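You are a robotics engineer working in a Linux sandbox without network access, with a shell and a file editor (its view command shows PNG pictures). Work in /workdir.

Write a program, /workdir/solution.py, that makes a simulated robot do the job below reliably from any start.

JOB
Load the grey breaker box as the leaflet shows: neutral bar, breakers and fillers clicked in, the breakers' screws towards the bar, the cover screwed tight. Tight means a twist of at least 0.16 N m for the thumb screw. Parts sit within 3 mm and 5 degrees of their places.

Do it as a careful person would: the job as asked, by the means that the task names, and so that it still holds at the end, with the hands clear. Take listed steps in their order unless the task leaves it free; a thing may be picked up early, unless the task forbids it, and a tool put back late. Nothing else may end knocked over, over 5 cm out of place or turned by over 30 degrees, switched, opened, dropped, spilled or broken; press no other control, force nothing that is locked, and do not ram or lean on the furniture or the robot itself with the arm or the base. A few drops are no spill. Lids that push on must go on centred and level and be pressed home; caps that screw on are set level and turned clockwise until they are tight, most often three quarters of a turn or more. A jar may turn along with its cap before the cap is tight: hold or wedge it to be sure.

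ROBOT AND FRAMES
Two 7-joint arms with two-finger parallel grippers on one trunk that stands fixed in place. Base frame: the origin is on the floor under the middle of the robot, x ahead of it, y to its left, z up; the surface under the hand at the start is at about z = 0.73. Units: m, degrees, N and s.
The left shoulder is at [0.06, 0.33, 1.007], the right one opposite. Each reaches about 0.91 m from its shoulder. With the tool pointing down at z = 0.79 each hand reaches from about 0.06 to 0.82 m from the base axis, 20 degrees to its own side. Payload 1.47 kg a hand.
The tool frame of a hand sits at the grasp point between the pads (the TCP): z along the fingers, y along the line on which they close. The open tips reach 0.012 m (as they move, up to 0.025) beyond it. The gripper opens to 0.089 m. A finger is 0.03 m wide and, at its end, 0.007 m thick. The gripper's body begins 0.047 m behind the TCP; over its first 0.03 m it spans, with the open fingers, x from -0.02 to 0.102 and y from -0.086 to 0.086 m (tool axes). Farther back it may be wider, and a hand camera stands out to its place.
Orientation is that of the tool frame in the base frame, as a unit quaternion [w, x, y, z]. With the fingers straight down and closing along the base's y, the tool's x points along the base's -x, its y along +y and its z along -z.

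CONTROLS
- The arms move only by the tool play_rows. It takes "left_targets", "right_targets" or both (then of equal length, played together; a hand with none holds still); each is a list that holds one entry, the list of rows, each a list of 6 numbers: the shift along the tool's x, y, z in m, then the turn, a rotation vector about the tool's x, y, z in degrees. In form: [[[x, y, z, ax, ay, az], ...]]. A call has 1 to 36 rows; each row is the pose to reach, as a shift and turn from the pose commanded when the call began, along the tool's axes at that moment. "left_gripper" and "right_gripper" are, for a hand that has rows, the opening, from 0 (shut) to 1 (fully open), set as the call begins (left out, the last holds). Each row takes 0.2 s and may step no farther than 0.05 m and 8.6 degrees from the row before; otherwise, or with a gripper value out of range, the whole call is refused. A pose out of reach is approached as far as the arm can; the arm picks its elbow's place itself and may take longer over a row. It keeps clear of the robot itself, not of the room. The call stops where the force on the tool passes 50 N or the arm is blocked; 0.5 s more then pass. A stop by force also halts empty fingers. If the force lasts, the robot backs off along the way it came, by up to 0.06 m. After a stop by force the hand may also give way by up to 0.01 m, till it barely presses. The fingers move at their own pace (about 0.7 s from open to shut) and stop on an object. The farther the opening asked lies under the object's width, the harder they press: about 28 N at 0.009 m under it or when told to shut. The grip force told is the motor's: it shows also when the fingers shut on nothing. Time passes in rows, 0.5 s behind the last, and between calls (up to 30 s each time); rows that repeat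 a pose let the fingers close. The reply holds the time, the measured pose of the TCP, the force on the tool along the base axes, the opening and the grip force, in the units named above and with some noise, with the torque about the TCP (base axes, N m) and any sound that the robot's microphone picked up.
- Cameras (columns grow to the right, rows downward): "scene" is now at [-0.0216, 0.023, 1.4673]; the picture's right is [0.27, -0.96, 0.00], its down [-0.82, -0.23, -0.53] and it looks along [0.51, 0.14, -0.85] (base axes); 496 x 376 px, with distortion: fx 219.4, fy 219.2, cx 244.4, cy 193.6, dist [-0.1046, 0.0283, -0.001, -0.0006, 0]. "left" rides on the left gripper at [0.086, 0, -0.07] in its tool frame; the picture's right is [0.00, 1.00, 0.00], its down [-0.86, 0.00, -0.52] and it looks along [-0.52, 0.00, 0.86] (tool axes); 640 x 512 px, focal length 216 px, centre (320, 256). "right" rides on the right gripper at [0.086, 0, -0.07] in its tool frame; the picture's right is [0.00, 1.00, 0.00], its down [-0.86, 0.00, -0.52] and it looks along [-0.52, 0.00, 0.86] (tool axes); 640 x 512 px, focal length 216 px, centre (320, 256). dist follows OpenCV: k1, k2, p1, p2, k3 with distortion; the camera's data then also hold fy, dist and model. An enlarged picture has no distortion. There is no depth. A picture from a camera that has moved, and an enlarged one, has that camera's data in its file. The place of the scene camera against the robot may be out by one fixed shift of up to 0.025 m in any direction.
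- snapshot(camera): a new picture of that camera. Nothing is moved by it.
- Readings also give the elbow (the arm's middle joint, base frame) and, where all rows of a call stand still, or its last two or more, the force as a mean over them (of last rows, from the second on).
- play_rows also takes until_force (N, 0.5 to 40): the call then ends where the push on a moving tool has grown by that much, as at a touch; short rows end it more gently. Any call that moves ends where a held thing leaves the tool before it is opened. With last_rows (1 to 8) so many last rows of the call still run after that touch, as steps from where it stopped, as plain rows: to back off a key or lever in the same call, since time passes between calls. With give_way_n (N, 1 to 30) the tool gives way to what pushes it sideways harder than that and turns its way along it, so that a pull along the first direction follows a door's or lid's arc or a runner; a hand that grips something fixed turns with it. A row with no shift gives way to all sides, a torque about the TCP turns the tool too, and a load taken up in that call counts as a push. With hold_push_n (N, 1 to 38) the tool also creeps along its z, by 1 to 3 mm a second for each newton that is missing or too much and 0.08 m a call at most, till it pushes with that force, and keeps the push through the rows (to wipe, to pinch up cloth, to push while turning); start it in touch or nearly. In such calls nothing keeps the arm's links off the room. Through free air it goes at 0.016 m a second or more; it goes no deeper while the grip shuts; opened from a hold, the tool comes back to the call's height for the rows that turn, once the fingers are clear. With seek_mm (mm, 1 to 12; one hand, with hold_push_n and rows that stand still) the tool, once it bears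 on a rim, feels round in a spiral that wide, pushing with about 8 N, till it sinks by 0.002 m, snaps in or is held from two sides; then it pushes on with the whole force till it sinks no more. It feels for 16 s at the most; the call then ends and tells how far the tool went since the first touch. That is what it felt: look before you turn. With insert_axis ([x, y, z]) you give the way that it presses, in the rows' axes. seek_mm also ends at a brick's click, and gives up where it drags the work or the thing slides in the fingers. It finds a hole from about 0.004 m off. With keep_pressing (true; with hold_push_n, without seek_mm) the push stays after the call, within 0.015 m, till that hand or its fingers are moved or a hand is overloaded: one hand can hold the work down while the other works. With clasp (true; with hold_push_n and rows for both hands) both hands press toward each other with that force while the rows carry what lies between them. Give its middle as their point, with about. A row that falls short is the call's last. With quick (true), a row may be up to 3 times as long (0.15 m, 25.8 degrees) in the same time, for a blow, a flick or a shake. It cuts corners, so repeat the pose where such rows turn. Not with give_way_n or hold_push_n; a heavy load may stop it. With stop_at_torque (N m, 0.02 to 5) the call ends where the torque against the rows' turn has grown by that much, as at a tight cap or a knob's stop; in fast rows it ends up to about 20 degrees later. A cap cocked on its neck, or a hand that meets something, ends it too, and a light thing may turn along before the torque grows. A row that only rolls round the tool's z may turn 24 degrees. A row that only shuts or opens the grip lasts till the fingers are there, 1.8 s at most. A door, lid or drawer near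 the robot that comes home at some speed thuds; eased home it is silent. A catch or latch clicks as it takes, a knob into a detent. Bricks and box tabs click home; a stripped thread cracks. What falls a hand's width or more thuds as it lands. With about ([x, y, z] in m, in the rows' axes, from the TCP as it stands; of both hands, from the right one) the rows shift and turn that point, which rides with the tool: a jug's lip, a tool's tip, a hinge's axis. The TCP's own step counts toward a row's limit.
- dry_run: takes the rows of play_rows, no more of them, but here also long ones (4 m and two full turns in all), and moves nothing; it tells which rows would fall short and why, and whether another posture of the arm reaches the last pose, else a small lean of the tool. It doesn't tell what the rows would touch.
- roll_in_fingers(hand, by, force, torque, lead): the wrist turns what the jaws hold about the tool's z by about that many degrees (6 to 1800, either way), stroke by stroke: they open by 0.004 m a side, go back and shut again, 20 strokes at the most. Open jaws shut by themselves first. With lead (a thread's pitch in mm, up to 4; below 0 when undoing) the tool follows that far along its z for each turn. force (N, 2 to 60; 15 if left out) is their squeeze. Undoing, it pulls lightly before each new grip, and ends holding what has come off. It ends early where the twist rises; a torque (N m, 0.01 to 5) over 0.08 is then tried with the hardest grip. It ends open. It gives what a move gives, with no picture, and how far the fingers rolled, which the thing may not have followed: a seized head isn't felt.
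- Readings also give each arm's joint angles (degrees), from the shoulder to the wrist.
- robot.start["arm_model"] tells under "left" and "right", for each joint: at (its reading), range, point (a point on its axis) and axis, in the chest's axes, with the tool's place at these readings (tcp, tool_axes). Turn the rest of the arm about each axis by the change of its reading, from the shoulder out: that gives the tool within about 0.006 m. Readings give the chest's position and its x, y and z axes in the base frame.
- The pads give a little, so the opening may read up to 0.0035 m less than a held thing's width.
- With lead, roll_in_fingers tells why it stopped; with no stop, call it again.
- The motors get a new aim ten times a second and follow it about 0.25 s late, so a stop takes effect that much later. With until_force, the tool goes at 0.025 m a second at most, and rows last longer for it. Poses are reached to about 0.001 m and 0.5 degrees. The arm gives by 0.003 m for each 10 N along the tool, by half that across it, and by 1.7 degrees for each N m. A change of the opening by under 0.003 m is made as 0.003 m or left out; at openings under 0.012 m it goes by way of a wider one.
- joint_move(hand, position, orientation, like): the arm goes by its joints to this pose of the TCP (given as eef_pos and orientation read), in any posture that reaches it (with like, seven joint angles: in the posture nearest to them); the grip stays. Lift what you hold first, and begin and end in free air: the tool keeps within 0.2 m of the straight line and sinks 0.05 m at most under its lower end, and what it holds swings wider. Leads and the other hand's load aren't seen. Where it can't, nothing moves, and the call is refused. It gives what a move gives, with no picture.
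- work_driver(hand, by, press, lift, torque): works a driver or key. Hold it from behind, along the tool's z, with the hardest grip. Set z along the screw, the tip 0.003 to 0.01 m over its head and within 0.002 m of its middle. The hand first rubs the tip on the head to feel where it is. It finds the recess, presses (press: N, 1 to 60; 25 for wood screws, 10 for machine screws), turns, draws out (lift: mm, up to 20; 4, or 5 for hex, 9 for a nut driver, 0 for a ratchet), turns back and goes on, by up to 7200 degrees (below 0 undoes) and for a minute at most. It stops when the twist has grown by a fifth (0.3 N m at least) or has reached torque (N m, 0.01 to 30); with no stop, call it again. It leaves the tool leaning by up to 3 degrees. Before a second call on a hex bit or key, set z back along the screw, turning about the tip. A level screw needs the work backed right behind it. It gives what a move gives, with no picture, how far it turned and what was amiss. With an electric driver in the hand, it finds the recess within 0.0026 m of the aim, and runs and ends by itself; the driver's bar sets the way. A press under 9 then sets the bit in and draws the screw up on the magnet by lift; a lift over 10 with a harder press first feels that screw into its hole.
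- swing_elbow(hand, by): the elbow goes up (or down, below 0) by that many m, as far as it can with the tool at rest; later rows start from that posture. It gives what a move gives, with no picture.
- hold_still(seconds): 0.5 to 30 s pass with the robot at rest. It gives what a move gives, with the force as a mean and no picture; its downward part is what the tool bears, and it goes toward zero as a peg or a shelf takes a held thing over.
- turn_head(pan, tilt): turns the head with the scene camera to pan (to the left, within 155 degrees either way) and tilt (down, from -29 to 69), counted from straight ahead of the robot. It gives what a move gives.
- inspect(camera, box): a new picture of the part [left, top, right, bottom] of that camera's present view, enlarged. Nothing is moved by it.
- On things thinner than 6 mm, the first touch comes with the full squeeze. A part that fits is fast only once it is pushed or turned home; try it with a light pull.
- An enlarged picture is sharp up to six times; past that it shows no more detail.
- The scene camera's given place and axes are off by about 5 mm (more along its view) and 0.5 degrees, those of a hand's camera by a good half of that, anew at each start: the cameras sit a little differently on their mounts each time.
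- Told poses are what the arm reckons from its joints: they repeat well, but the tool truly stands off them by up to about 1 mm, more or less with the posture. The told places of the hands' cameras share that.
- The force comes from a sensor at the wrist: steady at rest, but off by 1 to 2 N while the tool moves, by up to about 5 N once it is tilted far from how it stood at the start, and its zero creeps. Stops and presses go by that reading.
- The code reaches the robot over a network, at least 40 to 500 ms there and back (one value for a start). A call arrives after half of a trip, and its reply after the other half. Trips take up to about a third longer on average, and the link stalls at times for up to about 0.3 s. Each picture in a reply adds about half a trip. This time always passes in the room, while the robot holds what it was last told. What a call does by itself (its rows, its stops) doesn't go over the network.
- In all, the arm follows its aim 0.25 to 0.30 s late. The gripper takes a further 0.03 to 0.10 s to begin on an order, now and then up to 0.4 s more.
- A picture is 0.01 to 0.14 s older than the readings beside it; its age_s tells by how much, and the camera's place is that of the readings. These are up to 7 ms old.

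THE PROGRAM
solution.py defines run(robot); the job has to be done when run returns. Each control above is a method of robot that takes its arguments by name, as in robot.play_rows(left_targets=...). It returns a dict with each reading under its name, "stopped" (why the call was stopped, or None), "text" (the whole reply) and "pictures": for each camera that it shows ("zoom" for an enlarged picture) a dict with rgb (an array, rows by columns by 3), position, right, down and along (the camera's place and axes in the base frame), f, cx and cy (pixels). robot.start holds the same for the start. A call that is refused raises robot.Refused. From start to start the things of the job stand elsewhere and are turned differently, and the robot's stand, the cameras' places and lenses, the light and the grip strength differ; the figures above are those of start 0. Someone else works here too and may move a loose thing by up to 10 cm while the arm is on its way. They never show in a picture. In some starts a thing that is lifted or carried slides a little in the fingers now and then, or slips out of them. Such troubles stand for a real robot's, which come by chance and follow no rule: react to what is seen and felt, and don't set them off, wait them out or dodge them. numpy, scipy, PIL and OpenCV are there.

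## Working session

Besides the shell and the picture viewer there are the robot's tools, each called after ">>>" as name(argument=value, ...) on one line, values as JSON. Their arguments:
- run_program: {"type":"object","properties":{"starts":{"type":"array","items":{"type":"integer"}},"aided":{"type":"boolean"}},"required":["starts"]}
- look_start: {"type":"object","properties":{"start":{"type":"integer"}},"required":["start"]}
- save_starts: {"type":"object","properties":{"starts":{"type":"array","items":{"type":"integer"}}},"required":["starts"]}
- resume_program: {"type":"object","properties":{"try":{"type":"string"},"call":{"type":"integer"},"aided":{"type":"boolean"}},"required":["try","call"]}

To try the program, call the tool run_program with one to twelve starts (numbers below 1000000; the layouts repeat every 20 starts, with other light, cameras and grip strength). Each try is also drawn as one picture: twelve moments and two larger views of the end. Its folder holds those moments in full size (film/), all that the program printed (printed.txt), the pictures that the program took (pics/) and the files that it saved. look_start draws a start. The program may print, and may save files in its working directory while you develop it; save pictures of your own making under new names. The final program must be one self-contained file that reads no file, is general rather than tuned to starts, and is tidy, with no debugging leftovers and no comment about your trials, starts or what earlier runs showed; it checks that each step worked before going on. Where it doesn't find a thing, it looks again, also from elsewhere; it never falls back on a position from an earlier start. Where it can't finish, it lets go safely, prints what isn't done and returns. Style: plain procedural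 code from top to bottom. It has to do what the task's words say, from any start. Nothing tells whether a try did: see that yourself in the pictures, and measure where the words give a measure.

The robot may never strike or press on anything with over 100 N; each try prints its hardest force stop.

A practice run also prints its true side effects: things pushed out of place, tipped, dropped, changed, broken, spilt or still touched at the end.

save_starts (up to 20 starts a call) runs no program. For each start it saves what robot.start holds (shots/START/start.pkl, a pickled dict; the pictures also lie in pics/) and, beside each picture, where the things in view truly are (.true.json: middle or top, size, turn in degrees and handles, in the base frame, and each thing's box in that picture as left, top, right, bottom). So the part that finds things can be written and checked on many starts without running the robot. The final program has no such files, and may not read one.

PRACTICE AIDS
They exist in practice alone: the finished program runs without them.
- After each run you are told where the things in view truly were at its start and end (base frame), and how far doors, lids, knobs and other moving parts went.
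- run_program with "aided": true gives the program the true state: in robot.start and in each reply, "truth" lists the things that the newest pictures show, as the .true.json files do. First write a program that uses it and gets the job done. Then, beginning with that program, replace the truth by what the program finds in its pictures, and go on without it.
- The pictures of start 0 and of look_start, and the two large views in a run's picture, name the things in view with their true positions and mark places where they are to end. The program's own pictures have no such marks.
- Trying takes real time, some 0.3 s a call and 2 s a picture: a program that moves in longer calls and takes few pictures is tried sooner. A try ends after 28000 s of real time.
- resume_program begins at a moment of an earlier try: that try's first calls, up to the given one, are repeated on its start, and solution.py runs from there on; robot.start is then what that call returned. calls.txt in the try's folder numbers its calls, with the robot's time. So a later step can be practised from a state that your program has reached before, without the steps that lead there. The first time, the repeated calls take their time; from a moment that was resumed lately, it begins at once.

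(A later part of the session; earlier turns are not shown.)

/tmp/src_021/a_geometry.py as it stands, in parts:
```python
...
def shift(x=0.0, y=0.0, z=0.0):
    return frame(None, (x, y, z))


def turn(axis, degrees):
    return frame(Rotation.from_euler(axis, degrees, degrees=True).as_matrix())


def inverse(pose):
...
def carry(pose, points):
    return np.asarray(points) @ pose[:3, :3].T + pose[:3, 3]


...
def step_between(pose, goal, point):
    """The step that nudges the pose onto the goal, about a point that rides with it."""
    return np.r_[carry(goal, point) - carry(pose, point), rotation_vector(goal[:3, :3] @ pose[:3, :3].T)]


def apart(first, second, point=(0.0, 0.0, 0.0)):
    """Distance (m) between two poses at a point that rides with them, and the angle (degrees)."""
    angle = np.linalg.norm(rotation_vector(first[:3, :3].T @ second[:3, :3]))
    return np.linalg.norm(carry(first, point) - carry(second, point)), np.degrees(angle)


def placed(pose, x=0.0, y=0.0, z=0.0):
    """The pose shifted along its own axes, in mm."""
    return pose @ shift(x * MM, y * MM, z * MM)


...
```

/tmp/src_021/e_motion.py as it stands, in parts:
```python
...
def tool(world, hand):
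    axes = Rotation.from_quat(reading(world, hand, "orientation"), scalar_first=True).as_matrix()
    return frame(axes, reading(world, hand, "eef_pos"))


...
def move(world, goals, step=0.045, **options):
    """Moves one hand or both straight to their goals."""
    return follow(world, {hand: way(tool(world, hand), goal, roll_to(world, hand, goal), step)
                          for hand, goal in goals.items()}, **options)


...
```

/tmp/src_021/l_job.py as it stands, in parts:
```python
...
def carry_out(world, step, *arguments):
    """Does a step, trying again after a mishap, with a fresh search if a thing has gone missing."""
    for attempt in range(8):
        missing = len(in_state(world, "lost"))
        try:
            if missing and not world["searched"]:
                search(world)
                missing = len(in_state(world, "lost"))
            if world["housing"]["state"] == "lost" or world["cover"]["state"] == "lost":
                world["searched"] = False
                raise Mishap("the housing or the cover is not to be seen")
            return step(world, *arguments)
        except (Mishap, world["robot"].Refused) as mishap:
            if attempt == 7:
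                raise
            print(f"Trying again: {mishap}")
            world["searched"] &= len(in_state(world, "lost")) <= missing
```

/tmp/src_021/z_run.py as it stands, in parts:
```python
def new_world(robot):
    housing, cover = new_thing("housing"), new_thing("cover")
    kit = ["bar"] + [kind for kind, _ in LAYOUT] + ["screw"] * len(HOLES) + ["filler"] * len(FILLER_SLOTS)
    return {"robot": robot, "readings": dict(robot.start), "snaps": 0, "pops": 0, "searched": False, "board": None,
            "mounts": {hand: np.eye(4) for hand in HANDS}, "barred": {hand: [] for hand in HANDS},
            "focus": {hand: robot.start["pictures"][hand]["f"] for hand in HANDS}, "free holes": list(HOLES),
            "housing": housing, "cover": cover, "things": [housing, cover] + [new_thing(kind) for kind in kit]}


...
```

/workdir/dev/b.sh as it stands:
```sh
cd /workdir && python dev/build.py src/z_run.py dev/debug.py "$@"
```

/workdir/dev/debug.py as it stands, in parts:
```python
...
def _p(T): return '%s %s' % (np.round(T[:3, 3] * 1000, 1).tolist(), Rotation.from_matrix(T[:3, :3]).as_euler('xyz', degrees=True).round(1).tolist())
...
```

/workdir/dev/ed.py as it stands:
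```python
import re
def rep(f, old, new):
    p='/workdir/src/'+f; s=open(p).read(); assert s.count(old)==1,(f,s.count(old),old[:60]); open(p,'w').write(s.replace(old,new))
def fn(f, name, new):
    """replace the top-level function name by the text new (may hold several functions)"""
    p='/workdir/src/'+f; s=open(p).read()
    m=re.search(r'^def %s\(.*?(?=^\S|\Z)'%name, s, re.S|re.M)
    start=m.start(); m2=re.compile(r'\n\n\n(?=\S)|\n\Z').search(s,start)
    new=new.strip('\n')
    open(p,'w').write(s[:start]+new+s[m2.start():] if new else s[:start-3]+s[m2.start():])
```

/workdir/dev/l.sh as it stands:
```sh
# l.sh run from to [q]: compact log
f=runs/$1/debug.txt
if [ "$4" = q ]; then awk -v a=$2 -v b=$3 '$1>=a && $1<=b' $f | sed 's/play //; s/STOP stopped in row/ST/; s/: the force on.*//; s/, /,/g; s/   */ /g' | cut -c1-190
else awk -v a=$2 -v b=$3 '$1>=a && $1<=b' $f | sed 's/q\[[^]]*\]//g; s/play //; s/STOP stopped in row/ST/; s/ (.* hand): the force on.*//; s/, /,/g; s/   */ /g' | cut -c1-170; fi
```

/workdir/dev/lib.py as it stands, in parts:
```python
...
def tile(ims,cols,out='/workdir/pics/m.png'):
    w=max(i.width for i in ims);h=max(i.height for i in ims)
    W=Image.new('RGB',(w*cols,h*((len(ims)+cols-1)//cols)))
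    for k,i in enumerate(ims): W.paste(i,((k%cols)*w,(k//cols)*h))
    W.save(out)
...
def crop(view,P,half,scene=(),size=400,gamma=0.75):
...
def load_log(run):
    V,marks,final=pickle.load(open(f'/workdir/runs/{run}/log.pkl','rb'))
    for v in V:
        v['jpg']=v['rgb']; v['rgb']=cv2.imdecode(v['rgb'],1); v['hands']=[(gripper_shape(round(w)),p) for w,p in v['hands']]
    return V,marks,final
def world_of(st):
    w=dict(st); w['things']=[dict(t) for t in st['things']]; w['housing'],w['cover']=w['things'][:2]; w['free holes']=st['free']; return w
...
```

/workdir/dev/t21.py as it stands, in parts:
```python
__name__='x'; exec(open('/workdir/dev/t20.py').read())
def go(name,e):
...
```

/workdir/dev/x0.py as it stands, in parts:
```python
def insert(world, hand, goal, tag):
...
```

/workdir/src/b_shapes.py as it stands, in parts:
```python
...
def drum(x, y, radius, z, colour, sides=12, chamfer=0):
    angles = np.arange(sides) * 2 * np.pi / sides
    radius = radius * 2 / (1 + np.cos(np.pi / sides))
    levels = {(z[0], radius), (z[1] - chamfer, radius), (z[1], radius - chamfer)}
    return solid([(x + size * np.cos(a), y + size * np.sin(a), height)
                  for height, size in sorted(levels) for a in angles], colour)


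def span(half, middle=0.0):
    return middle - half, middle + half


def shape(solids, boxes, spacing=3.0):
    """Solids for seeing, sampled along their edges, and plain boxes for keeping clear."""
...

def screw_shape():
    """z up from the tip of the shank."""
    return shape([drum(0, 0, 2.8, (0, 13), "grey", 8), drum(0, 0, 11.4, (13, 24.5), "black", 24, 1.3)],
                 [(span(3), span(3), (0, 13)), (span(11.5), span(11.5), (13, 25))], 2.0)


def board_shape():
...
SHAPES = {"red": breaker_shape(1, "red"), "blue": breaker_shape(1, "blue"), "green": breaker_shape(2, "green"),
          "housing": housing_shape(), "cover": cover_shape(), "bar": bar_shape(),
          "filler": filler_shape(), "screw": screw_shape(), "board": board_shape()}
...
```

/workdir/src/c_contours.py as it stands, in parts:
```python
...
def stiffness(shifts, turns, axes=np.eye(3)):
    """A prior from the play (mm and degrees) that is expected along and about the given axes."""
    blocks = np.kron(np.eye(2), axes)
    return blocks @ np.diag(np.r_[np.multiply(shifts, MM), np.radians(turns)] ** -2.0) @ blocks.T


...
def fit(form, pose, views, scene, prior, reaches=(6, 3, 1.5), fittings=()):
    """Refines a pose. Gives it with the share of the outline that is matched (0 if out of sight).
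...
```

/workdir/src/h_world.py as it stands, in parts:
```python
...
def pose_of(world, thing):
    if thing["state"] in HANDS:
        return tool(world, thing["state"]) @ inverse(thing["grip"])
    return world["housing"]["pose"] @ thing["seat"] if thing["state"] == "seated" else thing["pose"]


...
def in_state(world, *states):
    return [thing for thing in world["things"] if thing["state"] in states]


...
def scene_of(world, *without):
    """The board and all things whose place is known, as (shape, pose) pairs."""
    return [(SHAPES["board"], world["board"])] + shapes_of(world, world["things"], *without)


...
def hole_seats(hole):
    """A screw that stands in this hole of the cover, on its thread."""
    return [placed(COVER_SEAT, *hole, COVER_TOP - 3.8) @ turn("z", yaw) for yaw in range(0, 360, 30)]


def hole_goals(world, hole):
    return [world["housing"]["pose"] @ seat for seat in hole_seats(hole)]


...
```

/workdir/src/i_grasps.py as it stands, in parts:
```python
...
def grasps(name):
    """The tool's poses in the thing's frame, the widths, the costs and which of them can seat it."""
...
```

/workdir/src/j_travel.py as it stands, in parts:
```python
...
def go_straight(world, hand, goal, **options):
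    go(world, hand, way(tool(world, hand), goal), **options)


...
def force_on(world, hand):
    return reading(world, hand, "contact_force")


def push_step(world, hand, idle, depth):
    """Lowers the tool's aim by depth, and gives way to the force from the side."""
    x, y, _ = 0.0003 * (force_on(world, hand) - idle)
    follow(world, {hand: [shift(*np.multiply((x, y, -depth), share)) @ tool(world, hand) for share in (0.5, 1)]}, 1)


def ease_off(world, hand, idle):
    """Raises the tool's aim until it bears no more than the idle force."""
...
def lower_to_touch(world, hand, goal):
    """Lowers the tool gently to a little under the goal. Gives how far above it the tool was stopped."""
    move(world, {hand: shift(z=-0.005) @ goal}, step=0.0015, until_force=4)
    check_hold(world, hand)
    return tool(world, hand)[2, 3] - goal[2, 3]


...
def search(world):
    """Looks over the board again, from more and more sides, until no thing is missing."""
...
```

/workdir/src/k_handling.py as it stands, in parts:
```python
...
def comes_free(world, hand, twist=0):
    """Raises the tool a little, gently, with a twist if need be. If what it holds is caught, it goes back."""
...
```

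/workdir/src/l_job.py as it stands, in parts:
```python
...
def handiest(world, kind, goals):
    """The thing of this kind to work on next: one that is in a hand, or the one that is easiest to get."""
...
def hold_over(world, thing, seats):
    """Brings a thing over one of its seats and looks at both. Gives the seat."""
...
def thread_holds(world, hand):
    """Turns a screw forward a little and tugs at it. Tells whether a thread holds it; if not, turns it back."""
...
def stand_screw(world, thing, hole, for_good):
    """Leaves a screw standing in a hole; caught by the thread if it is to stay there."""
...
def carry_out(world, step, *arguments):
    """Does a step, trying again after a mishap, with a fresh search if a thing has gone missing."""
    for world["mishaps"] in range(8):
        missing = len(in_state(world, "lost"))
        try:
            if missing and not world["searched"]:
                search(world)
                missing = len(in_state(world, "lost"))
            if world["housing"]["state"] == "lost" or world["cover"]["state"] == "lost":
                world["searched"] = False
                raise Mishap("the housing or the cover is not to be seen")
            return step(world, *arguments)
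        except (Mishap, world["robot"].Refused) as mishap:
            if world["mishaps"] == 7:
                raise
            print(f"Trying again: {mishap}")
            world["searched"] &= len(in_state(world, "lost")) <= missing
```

```bash
cd /workdir; python - <<'E'
import sys; sys.path.insert(0,'/workdir/dev')
from ed import *
L='l_job.py'
rep(L,'''    for world["mishaps"] in range(8):
        missing = len(in_state(world, "lost"))
''','''    for attempt in range(8):
        world["mishaps"], missing = attempt, len(in_state(world, "lost"))
''')
rep(L,'if world["mishaps"] == 7:','if attempt == 7:')
rep('z_run.py','"snaps": 0, "pops": 0, "searched": False, "board": None,','"snaps": 0, "pops": 0, "mishaps": 0,\n            "searched": False, "board": None,')
E
sh dev/l.sh 019_start44 880 945 | tail -16; for k in green red bar; do grep -a -A6 "HOLD_OVER $k\|TAKE left $k" runs/021_start50/debug.txt >/dev/null; done; awk '/LOWER_INTO/{k=$3; getline; print k, $8,$9,$10}' runs/021_start50/debug.txt | head -12
```

```text
 934.6 SCREW_IN (-146.5,-71.5)
 934.6 plan screw right 0.1 [('r',60)] 
 934.6 HOLD_OVER screw [425.0,139.9,877.7] [-0.4,0.4,-1.8]
 934.6 plan screw right 0.1 [('r',60)] 
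 936.6 #484 r [426.7,141.0,932.1] F[2.5,-5.0,-21.6] w23.0 
 936.6 fit screw [9] 0.65 [0.1,0.2,-5.2,-0.0,0.0,-0.0] quick
 936.6 fit screw [9] 0.69 [0.0,0.2,-0.4,-0.0,0.0,-0.0] quick
 936.6 fit screw [9] 0.68 [0.0,0.2,4.6,-0.0,0.0,-0.0] quick
 936.6 GRIP CHANGED [0.1,0.2,-5.4,-0.0,0.0,-0.0]
 936.6 fit housing [8,9] 0.09 [1.8,-1.2,0.1,-0.0,-0.0,1.7] 
 936.6 !!!! the housing is not where it was
 936.6 SEARCH
 940.2 #488 r [365.7,-251.6,977.0] F[0.8,-0.4,0.1] w0.0 ST 10 (right hand): the held thing left the tool; the commanded pose is now th
 940.2 !!!! the screw has slipped out of the right hand
 940.2 SEARCH
 942.7 #490 r [330.1,-499.9,1000.0] F[0.5,-0.1,0.1] w0.0 
bar F[0.0, -0.4, 0.1]
green F[0.4, 0.1, 0.2]
red F[0.2, 0.1, -0.7]
blue F[-0.1, 0.2, -0.8]
red F[0.4, 0.0, -0.8]
red F[-0.2, 0.2, -1.1]
blue F[-0.1, 0.1, -1.1]
blue F[-0.2, 0.4, -1.1]
screw F[-0.1, 0.3, -0.2]
screw F[-0.6, -0.7, 0.1]
screw F[-0.3, 0.9, -0.1]
screw F[-0.4, 0.2, 0.0]
```

```bash
cd /workdir; cat > dev/x7.py <<'E'

def screw_in(world, hole):
    hole = (-146.5, -71.5)
    thing = handiest(world, "screw", hole_goals(world, hole))
    for off in ((0, 0), (2, 0), (0, 3), (-4.5, 0), (0, -1)):
        stand_screw(world, thing, (hole[0] + off[0], hole[1] + off[1]), False)
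        thing["pose"] = hole_goals(world, hole)[0]
    thing["state"] = "lost"
    search(world)
    print(thing["state"], _p(thing["pose"]), _p(hole_goals(world, hole)[0]))
    raise KeyError
E
python dev/res.py 021_start56 10 dev/x7.py
```

```text
2098 lines
screw_in call 445
```

>>> resume_program(try="021_start56", call=445)

```text
start 56: the program ran to its end; ended at 1378 s after 300 calls; force stops 0; side effects: none; picture: runs/023_start56/film.png
truly, at the start (base frame, m): breaker housing middle [0.597, -0.067, 0.773], turned -90.0 degrees; breaker cover middle [0.596, 0.293, 0.77], turned -90.0 degrees; neutral bar middle [0.411, 0.315, 0.747], turned 32.0 degrees; double breaker middle [0.382, 0.169, 0.767], turned 170.0 degrees; twenty amp breaker middle [0.46, -0.031, 0.754], turned 84.0 degrees; fifteen amp breaker middle [0.422, 0.088, 0.778], turned -90.0 degrees; twenty amp breaker middle [0.503, -0.388, 0.754], turned 11.0 degrees; twenty amp breaker middle [0.462, 0.152, 0.754], turned 157.0 degrees; fifteen amp breaker middle [0.359, -0.049, 0.754], turned 50.0 degrees; fifteen amp breaker middle [0.422, 0.028, 0.778], turned -90.0 degrees; filler plate middle [0.481, -0.269, 0.755], turned -104.0 degrees; filler plate middle [0.395, -0.351, 0.755], turned 26.0 degrees; thumb screw middle [0.577, -0.296, 0.761], turned -90.0 degrees; thumb screw middle [0.629, -0.295, 0.761], turned -90.0 degrees; thumb screw middle [0.577, -0.348, 0.761], turned -90.0 degrees; thumb screw middle [0.629, -0.347, 0.761], turned -90.0 degrees
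truly, at the end (base frame, m): breaker housing middle [0.597, -0.067, 0.773], turned -90.0 degrees; breaker cover middle [0.598, -0.068, 0.812], turned -90.0 degrees; double breaker middle [0.611, 0.034, 0.791], turned -89.0 degrees; twenty amp breaker middle [0.612, -0.105, 0.791], turned -90.0 degrees; fifteen amp breaker middle [0.612, -0.029, 0.791], turned -90.0 degrees; twenty amp breaker middle [0.611, -0.004, 0.791], turned -89.0 degrees; twenty amp breaker middle [0.612, -0.054, 0.791], turned -90.0 degrees; fifteen amp breaker middle [0.613, -0.156, 0.791], turned -90.0 degrees; fifteen amp breaker middle [0.612, -0.131, 0.791], turned -90.0 degrees; filler plate middle [0.481, -0.269, 0.755], turned -104.0 degrees; filler plate middle [0.395, -0.351, 0.755], turned 26.0 degrees; thumb screw middle [0.461, 0.007, 0.751], turned -54.0 degrees; thumb screw middle [0.629, -0.296, 0.761], turned -90.0 degrees; thumb screw middle [0.577, -0.348, 0.761], turned -90.0 degrees; thumb screw middle [0.629, -0.348, 0.761], turned -90.0 degrees
Trying again: the screw does not go into its seat
Trying again: the right hand missed the screw
Trying again: the right hand missed the screw
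Trying again: the right hand missed the screw
Trying again: the right hand missed the screw
Trying again: the right hand missed the screw
Trying again: the right hand missed the screw
Stopped: the right hand missed the screw. Not done: thumb screw 1, thumb screw 2, thumb screw 3, thumb screw 4, filler in slot 6, filler in slot 10.
calls 745 views 30 clock 1377.7 real 940 seated 9
```

```bash
cd /workdir; sh dev/l.sh 023_start56 0 2000 | grep -v "quick\|plan" | head -150
```

```text
 787.3 HOLD_OVER screw [575.7,-296.1,749.0] [0.0,0.0,-161.0]
 787.3 TAKE right screw [575.7,-296.1,749.0] [0.0,0.0,-161.0] 10
 793.2 #447 l [330.3,500.6,1000.7] F[0.2,0.2,-0.6] w65.5 
 794.7 #448 r [596.5,-260.7,933.3] F[0.4,-0.1,0.0] w34.9 
 799.8 #450 r [576.1,-296.1,893.1] F[0.6,0.1,0.5] w34.9 
 801.2 #453 r [575.1,-296.1,894.4] F[0.6,0.1,0.4] w34.9 
 806.8 #454 r [574.8,-297.1,788.5] F[0.7,-0.3,0.2] w34.9 
 808.1 #455 r [575.6,-296.0,788.5] F[0.6,0.0,0.1] w34.9 
 809.8 #456 r [575.5,-296.0,788.6] F[0.5,0.1,0.1] w22.5 
 812.3 #457 r [575.3,-296.0,788.6] F[0.6,0.3,0.2] w22.5 
 815.0 #458 r [575.7,-295.7,796.8] F[0.4,0.4,-0.1] w22.5 
 816.7 #459 r [575.7,-296.3,873.2] F[0.4,0.2,0.0] w22.5 
 820.2 #461 r [524.4,80.2,928.6] F[0.5,0.1,0.1] w22.5 
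 820.2 grip [3] 0.87
 820.2 LOWER_INTO screw [524.5,80.3,889.6] [0.1,0.3,-90.0]
 823.1 #464 r [525.4,79.4,921.2] F[0.5,0.0,0.3] w22.5 
 826.9 #465 r [525.4,79.5,854.4] F[0.6,0.1,0.0] w22.5 
 828.5 #466 r [525.5,79.7,853.8] F[0.6,-0.2,0.0] w22.5 
 831.0 #467 r [524.6,79.9,843.0] F[-1.5,2.0,0.3] w22.5 ST 9
 833.5 #468 r [524.7,79.6,842.8] F[-1.8,2.2,0.0] w22.5 
 835.3 #469 r [524.8,79.6,842.8] F[-0.6,1.4,0.3] w22.5 ST 5
 836.6 #470 r [524.8,79.6,842.8] F[-1.3,1.9,0.2] w22.5 
 839.1 #471 r [525.0,79.5,843.0] F[-1.3,1.6,0.3] w22.5 
 840.6 #472 r [525.6,79.0,842.6] F[0.7,-0.2,0.2] w34.4 
 842.3 #473 r [524.9,79.3,922.7] F[0.3,-0.3,0.2] w34.4 
 842.3 HOLD_OVER screw [525.5,79.0,802.5] [0.0,-0.1,-89.9]
 842.3 TAKE left screw [525.5,79.0,802.5] [0.0,-0.1,-89.9] 7
 847.0 #475 r [330.4,-500.1,999.0] F[0.5,-0.3,0.3] w34.4 
 848.5 #476 l [330.3,500.4,1000.5] F[0.1,0.0,-0.3] w34.9 
 852.2 #478 l [525.1,79.2,946.4] F[0.3,0.2,-0.3] w34.9 
 853.6 #481 l [525.1,80.5,947.5] F[0.2,0.2,-0.1] w34.9 
 859.2 #482 l [524.1,80.3,841.6] F[0.2,0.1,-0.4] w34.9 
 860.5 #483 l [525.0,80.3,841.5] F[0.1,0.1,-0.4] w34.9 
 862.0 #484 l [525.0,80.3,841.6] F[0.2,0.1,-0.4] w22.5 
 864.5 #485 l [524.7,80.3,841.6] F[0.1,0.0,-0.2] w22.5 
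 867.2 #486 l [525.3,80.1,849.8] F[0.0,0.3,-0.6] w22.5 
 868.9 #487 l [525.2,81.1,926.9] F[0.4,0.1,-0.4] w22.5 
 872.2 #489 l [525.4,76.6,926.9] F[0.2,0.2,-0.6] w22.5 
 872.2 grip [7] 0.91
 872.2 LOWER_INTO screw [525.4,76.5,889.5] [0.1,-0.0,-89.7]
 874.7 #492 l [525.8,77.4,920.6] F[0.2,0.1,-0.7] w22.5 
 878.5 #493 l [525.7,77.3,853.0] F[0.0,0.0,-0.7] w22.5 
 880.0 #494 l [525.7,77.3,851.7] F[0.1,0.0,-0.6] w22.5 
 882.4 #495 l [525.1,79.6,841.7] F[-0.1,2.6,0.3] w22.5 ST 9
 884.9 #496 l [525.2,79.6,841.6] F[-0.8,4.3,0.5] w22.5 
 886.7 #497 l [525.1,79.6,841.6] F[-0.6,3.6,0.3] w22.5 ST 6
 888.0 #498 l [525.2,79.5,841.6] F[-3.0,5.0,0.9] w22.5 
 890.5 #499 l [525.4,79.2,841.7] F[-2.2,4.0,1.5] w22.5 
 892.5 #500 l [525.3,79.2,841.7] F[0.5,0.1,-0.6] w34.0 
 894.2 #501 l [526.2,77.7,921.4] F[0.1,0.0,-0.6] w34.0 
 894.2 HOLD_OVER screw [525.9,79.3,802.7] [0.0,-0.0,-90.0]
 894.2 TAKE left screw [525.9,79.3,802.7] [0.0,-0.0,-90.0] 7
 896.0 #502 l [526.2,77.8,921.3] F[0.3,-0.1,-0.5] w34.0 
 897.6 #504 l [525.8,79.4,947.1] F[0.3,0.2,-0.7] w34.0 
 899.0 #507 l [524.7,79.2,946.8] F[-0.1,0.3,-0.8] w34.0 
 904.5 #508 l [524.0,80.6,842.3] F[0.3,0.1,-0.4] w34.0 
 905.8 #509 l [525.2,80.3,842.6] F[0.3,0.1,-0.7] w34.0 
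 907.3 #510 l [525.2,80.4,842.6] F[0.5,0.2,-0.4] w22.1 
 910.0 #511 l [524.8,79.8,842.5] F[-0.4,-0.1,-0.4] w22.1 
 912.7 #512 l [525.1,79.8,850.4] F[0.4,0.3,-0.6] w22.1 
 914.4 #513 l [524.8,79.6,927.4] F[0.3,0.0,-0.6] w22.1 
 918.0 #515 l [528.8,79.5,927.3] F[0.1,-0.1,-1.0] w22.1 
 918.0 grip [11] 0.93
 918.0 LOWER_INTO screw [529.1,79.5,888.2] [0.2,-0.0,-90.2]
 920.5 #518 l [529.2,78.5,922.4] F[0.4,0.1,-0.8] w22.1 
 924.2 #519 l [529.2,78.7,855.3] F[0.2,0.2,-0.5] w22.1 
 925.7 #520 l [529.5,78.7,854.5] F[0.4,0.3,-0.7] w22.1 
 928.3 #521 l [529.8,78.3,846.1] F[0.0,0.3,0.2] w22.1 ST 10
 931.0 #522 l [529.2,78.6,846.1] F[0.5,0.0,-0.6] w22.1 
 933.7 #523 l [529.3,78.9,853.7] F[0.2,0.3,-0.7] w22.1 
 936.2 #524 l [529.6,78.8,854.2] F[0.3,-0.1,-0.7] w22.1 
 937.7 #525 l [528.9,75.8,854.1] F[0.3,0.0,-0.8] w22.1 
 940.2 #526 l [529.4,75.6,846.1] F[0.5,-0.2,-0.4] w22.1 ST 9
 942.7 #527 l [529.0,75.9,846.1] F[0.4,0.2,-0.4] w22.1 
 945.4 #528 l [529.3,76.2,853.5] F[0.3,0.1,-0.6] w22.1 
 947.9 #529 l [529.3,76.0,853.6] F[0.7,-0.2,-0.7] w22.1 
 949.5 #530 l [528.8,80.7,854.7] F[0.5,0.0,-0.3] w22.1 
 952.0 #531 l [529.5,81.6,845.8] F[0.3,0.3,-0.5] w22.1 ST 10
 954.5 #532 l [529.2,81.7,845.8] F[0.5,0.2,-0.6] w22.1 
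 957.3 #533 l [528.9,81.9,853.9] F[0.6,0.1,-0.8] w22.1 
 959.8 #534 l [529.3,81.6,853.6] F[0.6,0.2,-0.5] w22.1 
 961.3 #535 l [531.8,78.4,854.8] F[0.2,0.2,-0.4] w22.1 
 963.8 #536 l [532.0,78.1,845.9] F[0.7,0.1,-0.5] w22.1 ST 9
 966.3 #537 l [531.7,78.6,846.0] F[0.2,0.2,-0.7] w22.1 
 969.0 #538 l [532.1,78.7,854.1] F[0.4,0.0,-0.9] w22.1 
 971.8 #539 l [531.9,78.6,853.9] F[0.6,0.1,-0.5] w22.1 
 973.2 #540 l [526.7,78.6,854.4] F[0.3,0.0,-0.7] w22.1 
 976.2 #541 l [526.6,78.4,842.9] F[0.4,0.0,-0.1] w22.1 ST 12
 978.9 #542 l [526.0,80.2,842.5] F[-2.2,3.3,-0.5] w22.5 
 980.7 #543 l [526.0,80.2,842.5] F[-1.4,3.3,-1.3] w22.5 ST 6
 982.1 #544 l [526.1,80.1,842.5] F[-3.8,5.3,-0.1] w22.5 
 984.6 #545 l [526.3,78.2,842.4] F[-2.1,-0.5,-0.9] w22.5 
 986.1 #546 l [526.9,78.4,842.7] F[0.4,0.1,-0.2] w34.4 
 987.8 #547 l [526.1,78.7,922.6] F[0.3,-0.2,-0.8] w34.4 
 987.8 HOLD_OVER screw [526.3,78.5,803.4] [0.0,-0.1,-89.8]
 987.8 TAKE left screw [526.3,78.5,803.4] [0.0,-0.1,-89.8] 7
 989.6 #548 l [526.1,78.8,922.5] F[0.7,-0.1,-0.6] w34.4 
 991.3 #550 l [526.6,79.5,948.0] F[0.1,0.1,-0.4] w34.4 
 992.7 #553 l [525.6,79.2,948.2] F[0.6,0.3,-0.4] w34.4 
 998.2 #554 l [525.2,80.2,843.1] F[0.5,0.2,-0.4] w34.4 
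 999.9 #555 l [525.1,80.2,842.0] F[0.2,0.0,-0.3] w22.5 
1002.4 #556 l [524.5,79.5,842.0] F[-0.4,-2.1,-0.3] w22.9 
1005.1 #557 l [525.0,79.6,850.8] F[0.5,0.3,-0.8] w22.5 
1006.8 #558 l [525.0,80.3,927.4] F[0.5,0.3,-0.6] w22.5 
1010.3 #560 l [526.8,82.7,927.8] F[0.2,0.1,-0.6] w22.5 
1010.3 grip [15] 0.92
1010.3 LOWER_INTO screw [526.7,82.4,889.1] [-0.0,-0.2,-89.5]
1012.8 #563 l [525.8,83.7,921.5] F[0.2,0.3,-0.4] w22.5 
1016.5 #564 l [526.0,83.2,853.9] F[0.4,0.2,-0.5] w22.5 
1018.1 #565 l [526.1,83.1,853.9] F[0.2,0.1,-0.5] w22.5 
1020.4 #566 l [526.3,83.2,845.6] F[0.5,0.0,0.0] w22.5 ST 8
1023.1 #567 l [525.8,83.6,845.9] F[0.4,0.2,-0.5] w22.5 
1025.8 #568 l [526.2,83.8,853.5] F[0.3,0.0,-0.7] w22.5 
1028.4 #569 l [526.4,83.6,853.1] F[0.5,0.1,-0.8] w22.5 
1029.9 #570 l [526.5,80.7,854.1] F[0.4,0.1,-0.8] w22.5 
1032.3 #571 l [525.3,80.4,843.8] F[0.4,0.5,-0.5] w22.5 ST 9
1034.8 #572 l [526.2,80.2,844.1] F[0.4,0.3,-0.7] w22.5 
1037.5 #573 l [526.1,80.5,851.8] F[0.4,0.2,-0.6] w22.5 
1040.2 #574 l [526.3,81.0,852.1] F[0.3,0.1,-0.6] w22.5 
1041.7 #575 l [525.7,85.8,853.1] F[0.4,0.1,-0.7] w22.5 
1044.0 #576 l [525.9,85.3,845.8] F[0.8,0.0,-0.1] w22.5 ST 8
1046.7 #577 l [525.9,85.8,846.0] F[0.5,-0.3,-0.6] w22.5 
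1049.5 #578 l [525.4,86.0,853.1] F[0.5,0.3,-0.9] w22.5 
1052.0 #579 l [525.6,85.8,853.6] F[0.4,0.0,-0.6] w22.5 
1053.5 #580 l [529.3,83.8,853.1] F[0.8,0.2,-0.4] w22.5 
1055.8 #581 l [528.9,82.7,845.9] F[0.7,0.1,-0.2] w22.5 ST 9
1058.5 #582 l [529.0,83.2,846.3] F[0.6,0.1,-0.6] w22.5 
1061.2 #583 l [529.0,83.4,853.7] F[0.7,-0.2,-0.7] w22.5 
1063.9 #584 l [528.9,82.9,853.8] F[0.5,0.5,-0.6] w22.5 
1065.4 #585 l [523.8,83.6,852.6] F[0.3,0.1,-0.5] w22.5 
1067.6 #586 l [523.9,83.8,845.6] F[0.5,0.2,-0.2] w22.5 ST 8
1070.3 #587 l [523.2,83.5,845.7] F[0.3,0.1,-0.8] w22.5 
1073.0 #588 l [523.3,83.3,853.9] F[0.6,-0.1,-0.5] w22.5 
1075.5 #589 l [523.4,83.6,853.8] F[0.4,0.1,-0.9] w22.5 
1077.0 #590 l [528.3,80.5,853.4] F[0.5,0.3,-0.8] w22.5 
1079.3 #591 l [528.6,80.9,845.4] F[0.3,0.1,0.1] w22.5 ST 8
1082.1 #592 l [528.9,80.7,845.4] F[0.8,0.2,-0.4] w22.5 
1084.8 #593 l [528.5,80.9,853.2] F[0.0,0.2,-0.4] w22.5 
1087.3 #594 l [529.0,80.9,853.4] F[0.4,0.2,-0.8] w22.5 
1088.8 #595 l [523.5,80.6,853.6] F[0.3,0.3,-0.4] w22.5 
1091.2 #596 l [524.1,80.5,843.9] F[0.3,0.5,-0.2] w22.5 ST 9
1093.7 #597 l [523.5,81.4,844.4] F[1.2,0.0,-0.9] w22.5 
1096.5 #598 l [523.3,81.3,851.7] F[0.6,0.2,-0.8] w22.5 
1099.0 #599 l [524.1,80.9,852.3] F[0.4,0.1,-0.3] w22.5 
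1100.5 #600 l [528.5,86.1,853.5] F[0.3,0.2,-0.4] w22.5 
1102.6 #601 l [528.3,85.5,846.4] F[0.3,0.4,-0.1] w22.5 ST 8
1105.3 #602 l [528.8,85.9,846.4] F[0.3,0.3,-0.2] w22.5 
1108.0 #603 l [528.5,86.1,853.9] F[0.2,0.2,-0.4] w22.5 
1110.5 #604 l [528.5,85.8,854.3] F[0.4,0.2,-0.3] w22.5 
1112.0 #605 l [523.6,85.9,853.2] F[0.5,0.2,-0.5] w22.5 
```

```bash
cd /workdir; sh dev/l.sh 023_start56 1150 1222 | grep -v "quick" | tail -42; sh dev/l.sh 023_start56 1335 1400 | grep -v "quick" | head -40
```

```text
1154.0 #623 l [531.4,83.0,854.1] F[0.6,0.2,-0.2] w22.5 
1156.5 #624 l [531.5,83.1,854.0] F[0.5,0.1,-0.1] w22.5 
1158.0 #625 l [521.1,83.4,853.1] F[0.7,0.1,-0.5] w22.5 
1160.3 #626 l [521.1,83.5,846.4] F[0.9,0.3,0.3] w22.5 ST 8
1162.8 #627 l [520.6,83.3,846.4] F[0.4,0.0,-0.1] w22.5 
1165.5 #628 l [520.7,83.5,854.2] F[0.6,0.1,-0.1] w22.5 
1168.2 #629 l [521.0,83.4,854.0] F[0.4,0.1,-0.2] w22.5 
1169.9 #630 l [526.2,83.7,926.7] F[0.6,0.0,0.0] w22.5 
1169.9 !!!! the screw does not go into its seat
1169.9 HOLD_OVER screw [526.1,83.3,888.0] [0.0,-0.4,-90.1]
1169.9 plan screw left 9.8 [('l',60),('r',34),('l',7)] 
1169.9 HAND_OVER screw [526.1,83.3,888.0] [0.0,-0.4,-90.1] 34
1171.7 #631 r [330.5,-500.0,999.0] F[0.7,-0.2,0.4] w17.2 
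1175.9 #633 l [456.9,49.8,934.1] F[0.6,0.2,0.1] w22.5 
1180.6 #635 r [456.5,-101.7,978.0] F[0.0,-0.1,0.5] w17.2 
1181.7 #636 hold 
1181.7 grip [16,17] 0.51
1183.4 #639 r [458.6,-101.6,977.6] F[0.4,-0.1,0.1] w17.2 
1188.9 #640 r [457.6,-10.5,926.1] F[0.4,-0.4,0.4] w17.2 
1190.2 #641 r [457.7,-10.6,924.8] F[0.2,-0.1,0.4] w17.2 
1191.7 #642 r [457.7,-10.6,924.9] F[0.2,0.0,0.3] w0.0 
1193.2 #643 r [457.7,-10.6,924.9] F[0.2,-0.2,0.3] w18.1 
1194.9 #644 r [458.2,-101.5,977.9] F[0.3,0.0,0.4] w18.1 
1194.9 !!!! the right hand missed the screw
1194.9 HOLD_OVER screw [457.2,15.5,914.1] [-56.2,-26.2,-15.2]
1194.9 plan screw left 9.6 [('l',60),('r',34),('l',7)] 
1194.9 HAND_OVER screw [457.2,15.5,914.1] [-56.2,-26.2,-15.2] 34
1200.1 #646 r [331.8,-500.1,1001.5] F[0.5,0.0,0.4] w18.1 
1201.4 #647 r [331.8,-500.0,1001.5] F[0.5,0.0,0.4] w18.1 
1203.1 #649 l [455.8,49.4,934.1] F[0.4,-0.1,0.1] w22.5 
1207.8 #651 r [456.6,-101.0,976.9] F[0.3,0.1,0.4] w18.1 
1208.9 #652 hold 
1208.9 grip [18,19] 0.48
1210.6 #655 r [457.9,-101.3,977.0] F[0.0,-0.2,0.1] w18.1 
1216.1 #656 r [456.9,-10.1,925.2] F[0.0,-0.2,0.6] w18.1 
1217.6 #657 r [456.9,-10.2,925.1] F[0.0,-0.2,0.6] w0.0 
1219.1 #658 r [456.9,-10.2,925.1] F[0.0,-0.2,0.6] w18.1 
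1220.8 #659 r [457.8,-101.2,977.2] F[0.1,0.0,0.6] w18.1 
1220.8 !!!! the right hand missed the screw
1220.8 HOLD_OVER screw [456.3,16.4,913.9] [-56.0,-26.8,-14.8]
1220.8 plan screw left 9.6 [('l',60),('r',34),('l',7)] 
1220.8 HAND_OVER screw [456.3,16.4,913.9] [-56.0,-26.8,-14.8] 34
1335.2 #725 r [328.3,-499.1,1001.8] F[0.5,-0.1,0.3] w18.1 
1336.9 #727 l [455.6,50.5,934.1] F[1.2,0.3,0.3] w22.5 
1341.8 #729 r [457.4,-101.3,977.0] F[0.0,-0.2,0.3] w18.1 
1342.9 #730 hold 
1342.9 grip [28,29] 0.49
1344.5 #733 r [455.4,-100.7,979.5] F[0.2,0.0,0.5] w18.1 
1350.1 #734 r [456.2,-10.1,924.5] F[0.1,-0.1,0.3] w18.1 
1351.4 #735 r [455.2,-10.2,925.5] F[0.4,-0.2,0.3] w18.1 
1352.9 #736 r [455.3,-10.2,925.5] F[0.3,-0.2,0.4] w0.0 
1354.4 #737 r [455.3,-10.2,925.5] F[0.4,-0.3,0.3] w18.1 
1356.1 #738 r [454.4,-101.3,977.9] F[0.2,0.0,0.4] w18.1 
1356.1 !!!! the right hand missed the screw
1356.1 SET_DOWN screw [455.7,16.1,914.2] [-56.1,-28.0,-15.1]
1356.1 plan screw left inf [] 
1356.1 MAKE_WAY screw [455.7,16.1,914.2] [-56.1,-28.0,-15.1] False 1
1356.1 SET_DOWN screw [455.7,16.1,914.2] [-56.1,-28.0,-15.1] 1
1356.1 plan screw left inf [] 
1356.1 MAKE_WAY screw [455.7,16.1,914.2] [-56.1,-28.0,-15.1] False 2
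1356.1 SET_DOWN screw [455.7,16.1,914.2] [-56.1,-28.0,-15.1] 2
1356.1 plan screw left inf [] 
1356.1 !!!! no way is found to bring the screw to its place
1366.0 #739 l [455.5,50.5,774.5] F[0.0,-0.1,1.6] w22.5 ST 5
1367.4 #740 l [455.1,46.0,777.5] F[0.1,-4.9,6.3] w32.8 
1369.1 #741 l [455.1,120.3,814.1] F[0.6,0.4,0.3] w34.0 
1372.8 #743 l [328.4,499.3,999.9] F[0.8,0.3,-0.4] w34.0 
1377.7 #745 r [330.4,-500.1,1000.3] F[0.3,-0.3,0.3] w18.1 
```

```bash
cd /workdir/dev; cat > t23.py <<'E'
from lib import *
V,marks,final=load_log('023_start56')
ims=[]
for i in (16,17,3,15):
    w=world_of(V[i]['state']); t=in_state(w,'left','right')[0]; P=pose_of(w,t)
    ims.append(crop(V[i],carry(P,SHAPES['screw']['middle']),0.035,[(SHAPES['screw'],P)],size=500,gamma=0.6))
tile(ims,4)
E
python t23.py
```

```text
(no output)
```

View /workdir/pics/m.png

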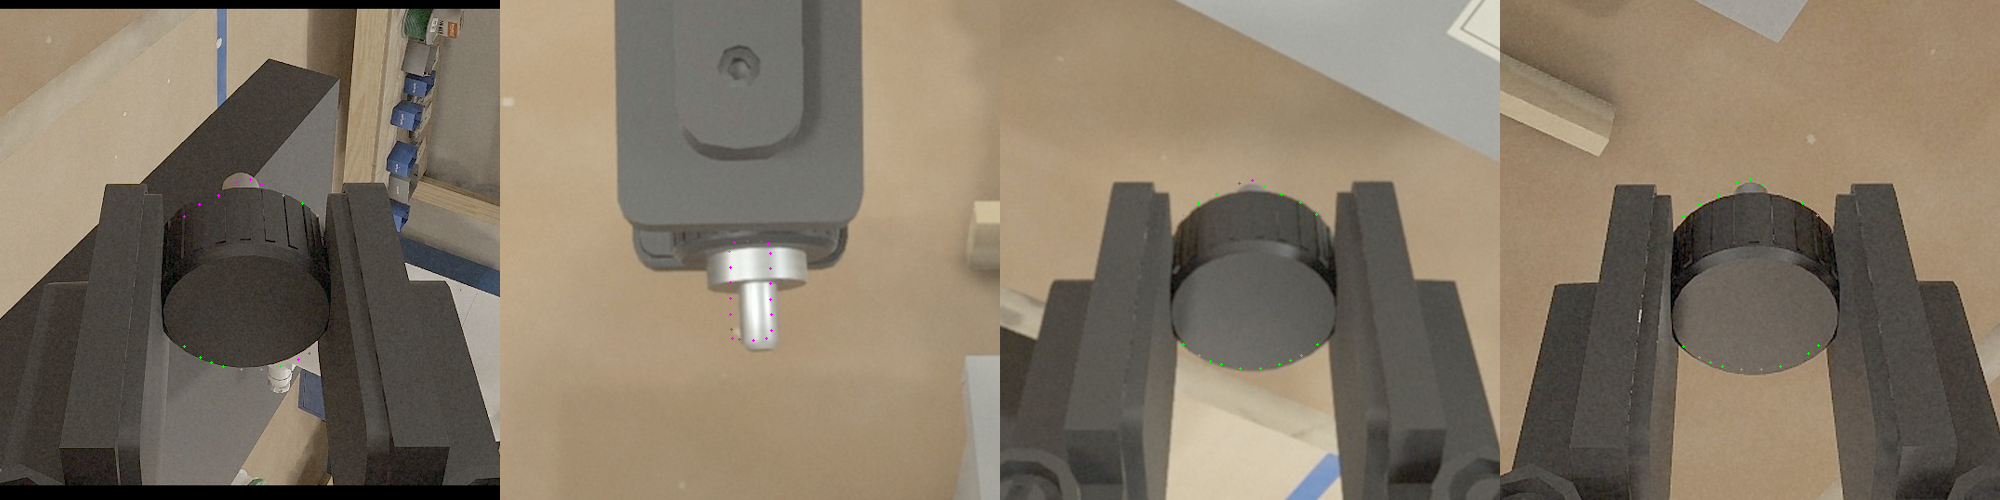

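```bash
cd /workdir; python - <<'E'
import sys; sys.path.insert(0,'/workdir/dev')
from ed import *
fn('b_shapes.py','screw_shape','''def screw_shape():
    """z up from the tip of the shank."""
    solids = [drum(0, 0, 2.4, (0, 8.5), "white", 8), drum(0, 0, 6.8, (8.5, 13), "white", 16),
              drum(0, 0, 11.4, (13, 24.5), "black", 24, 1.3)]
    return shape(solids, [(span(3), span(3), (0, 13)), (span(11.5), span(11.5), (13, 25))], 2.0)
''')
E
cat > dev/x7.py <<'E'

def screw_in(world, hole):
    hole = (-146.5, -71.5)
    thing = handiest(world, "screw", hole_goals(world, hole))
    seat = hold_over(world, thing, hole_seats(hole))
    hand = thing["state"]; G = world["housing"]["pose"] @ seat @ thing["grip"]
    def say(): 
        d = inverse(G) @ tool(world, hand); return '%s F%s' % ((d[:3, 3] * 1000).round(1).tolist(), (G[:3, :3].T @ (force_on(world, hand) - idle)).round(1).tolist())
    go_straight(world, hand, shift(z=0.014) @ G); idle = force_on(world, hand)
    pts = [(0, 6)] + [(0, y) for y in (3.2, 2.4, -3.2, -2.4, 1.6, -1.6)] + [(x, 0) for x in (3.2, -3.2, 2.4, -2.4, 1.6, -1.6)] + [(0, .8), (0, -.8), (0, 6)]
    for x, y in pts:
        g = placed(G, x, y)
        go_straight(world, hand, shift(z=0.012) @ g); move(world, {hand: shift(z=0.010) @ g}, rest=3)
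        lower_to_touch(world, hand, g); a = say()
        for _ in range(2): push_step(world, hand, idle, 0.0015)
        b = say(); ease_off(world, hand, idle)
        held = thread_holds(world, hand)
        print(x, y, a, '|', b, held)
        if held:
            go_straight(world, hand, tool(world, hand) @ turn("z", -90))
            if not comes_free(world, hand, -15): print('stuck'); break
    raise KeyError
E
python dev/res.py 021_start56 10 dev/x7.py
```

```text
2110 lines
screw_in call 445
```

>>> resume_program(try="021_start56", call=445)

```text
start 56: the program ran to its end; ended at 1149 s after 187 calls; force stops 0; side effects: sp screw0 is still touched; picture: runs/024_start56/film.png
truly, at the start (base frame, m): breaker housing middle [0.597, -0.067, 0.773], turned -90.0 degrees; breaker cover middle [0.596, 0.293, 0.77], turned -90.0 degrees; neutral bar middle [0.411, 0.315, 0.747], turned 32.0 degrees; double breaker middle [0.382, 0.169, 0.767], turned 170.0 degrees; twenty amp breaker middle [0.46, -0.031, 0.754], turned 84.0 degrees; fifteen amp breaker middle [0.422, 0.088, 0.778], turned -90.0 degrees; twenty amp breaker middle [0.503, -0.388, 0.754], turned 11.0 degrees; twenty amp breaker middle [0.462, 0.152, 0.754], turned 157.0 degrees; fifteen amp breaker middle [0.359, -0.049, 0.754], turned 50.0 degrees; fifteen amp breaker middle [0.422, 0.028, 0.778], turned -90.0 degrees; filler plate middle [0.481, -0.269, 0.755], turned -104.0 degrees; filler plate middle [0.395, -0.351, 0.755], turned 26.0 degrees; thumb screw middle [0.577, -0.296, 0.761], turned -90.0 degrees; thumb screw middle [0.629, -0.295, 0.761], turned -90.0 degrees; thumb screw middle [0.577, -0.348, 0.761], turned -90.0 degrees; thumb screw middle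 [0.629, -0.347, 0.761], turned -90.0 degrees
truly, at the end (base frame, m): breaker housing middle [0.597, -0.068, 0.773], turned -90.0 degrees; breaker cover middle [0.597, -0.068, 0.812], turned -90.0 degrees; double breaker middle [0.612, 0.034, 0.791], turned -90.0 degrees; twenty amp breaker middle [0.612, -0.106, 0.791], turned -90.0 degrees; fifteen amp breaker middle [0.612, -0.03, 0.791], turned -90.0 degrees; twenty amp breaker middle [0.612, -0.004, 0.791], turned -90.0 degrees; twenty amp breaker middle [0.612, -0.055, 0.791], turned -90.0 degrees; fifteen amp breaker middle [0.613, -0.157, 0.791], turned -90.0 degrees; fifteen amp breaker middle [0.613, -0.131, 0.791], turned -90.0 degrees; filler plate middle [0.481, -0.269, 0.755], turned -104.0 degrees; filler plate middle [0.395, -0.351, 0.755], turned 26.0 degrees; thumb screw middle [0.53, 0.075, 0.828], turned -15.0 degrees; thumb screw middle [0.629, -0.296, 0.761], turned -90.0 degrees; thumb screw middle [0.577, -0.348, 0.761], turned -90.0 degrees; thumb screw middle [0.629, -0.348, 0.761], turned -90.0 degrees; panel kit board middle [0.522, 0.038, 0.746], turned -90.0 degrees
0 6 [-0.4, 6.0, -4.5] F[0.4, -0.0, -0.2] | [-0.3, 5.9, -4.5] F[-1.8, 0.6, -5.5] False
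0 3.2 [0.2, 3.6, -4.5] F[0.1, 0.2, -0.5] | [0.5, 3.3, -4.4] F[-1.5, 0.6, -5.7] False
0 2.4 [-0.5, 2.0, -4.2] F[0.4, 0.0, -0.5] | [-0.3, 2.0, -4.2] F[-1.6, 0.7, -5.8] False
0 -3.2 [0.1, -1.5, -0.9] F[-0.0, 1.0, -0.3] | [0.1, -1.6, -0.9] F[-2.3, 2.2, -5.0] True
0 -2.4 [0.1, -1.8, -1.1] F[0.5, 0.5, -0.7] | [0.1, -1.8, -1.0] F[-1.9, 1.2, -5.8] True
0 1.6 [-0.1, -1.1, -1.2] F[-0.4, -2.3, -0.4] | [-0.1, -1.1, -1.2] F[-3.1, -1.3, -5.1] True
0 -1.6 [-0.2, -1.2, -1.1] F[-0.3, 0.4, 0.0] | [-0.2, -1.2, -1.0] F[-2.5, 0.8, -5.8] True
3.2 0 [3.8, 0.1, -4.4] F[0.2, 0.3, -0.4] | [4.1, 0.0, -4.4] F[-1.2, 0.7, -5.7] False
-3.2 0 [-3.3, -0.1, -4.6] F[0.4, -0.0, -0.3] | [-3.2, -0.1, -4.6] F[-1.7, 0.6, -5.7] False
2.4 0 [2.4, -0.7, -3.0] F[0.0, -0.2, 0.1] | [2.5, -0.7, -1.6] F[-0.4, 0.1, -2.4] True
-2.4 0 [-2.1, -0.4, -4.6] F[0.3, -0.1, -0.4] | [-2.1, -0.4, -4.6] F[-1.9, 0.5, -5.6] False
1.6 0 [1.5, -0.7, -1.5] F[0.0, -0.7, -0.3] | [1.6, -0.6, -1.5] F[-1.5, -1.0, -4.4] True
-1.6 0 [-0.9, -0.6, -1.8] F[-0.1, -0.3, -0.0] | [-0.9, -0.6, -1.8] F[-2.0, -0.5, -5.4] True
0 0.8 [-0.8, -0.1, -3.1] F[-0.2, -0.5, -0.2] | [-0.8, -0.0, -3.1] F[-2.7, 0.2, -4.7] True
0 -0.8 [0.5, -0.8, -6.5] F[0.1, 0.2, -0.1] | [0.4, -0.7, -6.5] F[-0.7, -0.4, -4.8] False
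0 6 [1.1, 6.7, -6.3] F[-0.1, 0.2, -0.6] | [0.3, 6.2, -6.0] F[-1.3, 1.1, -5.7] False
Traceback (most recent call last):
  File "solution.py", line 2060, in run
    try: _run(robot)
         ~~~~^^^^^^^
  File "solution.py", line 1987, in run
    carry_out(world, *steps[0][1:])
    ~~~~~~~~~^^^^^^^^^^^^^^^^^^^^^^
  File "solution.py", line 1936, in carry_out
    return step(world, *arguments)
  File "solution.py", line 2110, in screw_in
    raise KeyError
KeyError

calls 632 views 4 clock 1148.5 real 770 seated 9
```

```bash
cd /workdir/dev; cat > t23.py <<'E'
from lib import *
import sys
def study(run,sets):
    V,marks,final=load_log(run); ims=[]
    for ids in sets:
        w=world_of(V[ids[0]]['state']); t=in_state(w,'left','right')[0]; own=tool(w,t['state']); g=grasps('screw')[0]; g=g[np.argmin([apart(x,t['grip'])[1] for x in g])]
        R=[]
        for a in (-10,0,10):
          for z in (0,0.003):
            P,q=fit(SHAPES['screw'],own@shift(z=z)@turn('y',a)@inverse(g),[V[i] for i in ids],scene_of(w,t),stiffness((1.5,.5,5),(.5,8,.5),own[:3,:3]),(4,3,2,1.5,1.5))
            R.append((q,P))
        R.sort(key=lambda r:-r[0])
        print(run,ids,*['%.2f %s'%(q,(step_between(inverse(g),inverse(own)@P,np.array([0,0,.019]))*[1e3,1e3,1e3,57.3,57.3,57.3]).round(1)[[0,2,4]]) for q,P in R[:6:2]])
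        P=R[0][1]
        ims.append(crop(V[ids[0]],carry(P,SHAPES['screw']['middle']),0.022,[(SHAPES['screw'],P)],size=400,gamma=0.6))
    return ims
ims=study('023_start56',[[3],[7],[11],[15],[16,17],[16]])
ims+=study('021_start59',[[94]])+study('021_start50',[[73]])
tile(ims,4)
E
python t23.py
```

```text
023_start56 [3] 0.88 [ -2.7   2.9 -11.3] 0.84 [ 0.1 -0.5 -0.5] 0.64 [ 3.4 -4.1  8.7]
023_start56 [7] 0.90 [ -2.9   1.2 -11.1] 0.88 [-0.1 -1.9 -1. ] 0.68 [ 3.3 -5.4  8. ]
023_start56 [11] 0.89 [ -2.5   2.7 -11.9] 0.85 [ 0.3 -0.5 -1.2] 0.71 [ 3.5 -3.9  7.6]
023_start56 [15] 0.86 [ -2.6   2.4 -11.8] 0.85 [ 0.3 -0.8 -1.3] 0.71 [ 3.5 -4.2  7.7]
023_start56 [16, 17] 0.56 [ 0.1 -0.1  2.4] 0.46 [ 2.8 -3.1  5.3] 0.40 [-3.3  3.5 -9.6]
023_start56 [16] 0.75 [ -2.9   3.1 -11.4] 0.70 [ 0.1 -0.3  1.9] 0.69 [ 3.2 -3.5  6.5]
021_start59 [94] 0.52 [ 2.9 -4.7 11.2] 0.00 [ -3.6  -0.3 -10. ] 0.00 [0. 0. 0.]
021_start50 [73] 0.89 [ 0.5 -0.4  0.1] 0.83 [ -2.4   3.  -12.2] 0.73 [ 3.4 -3.6  7.5]
```

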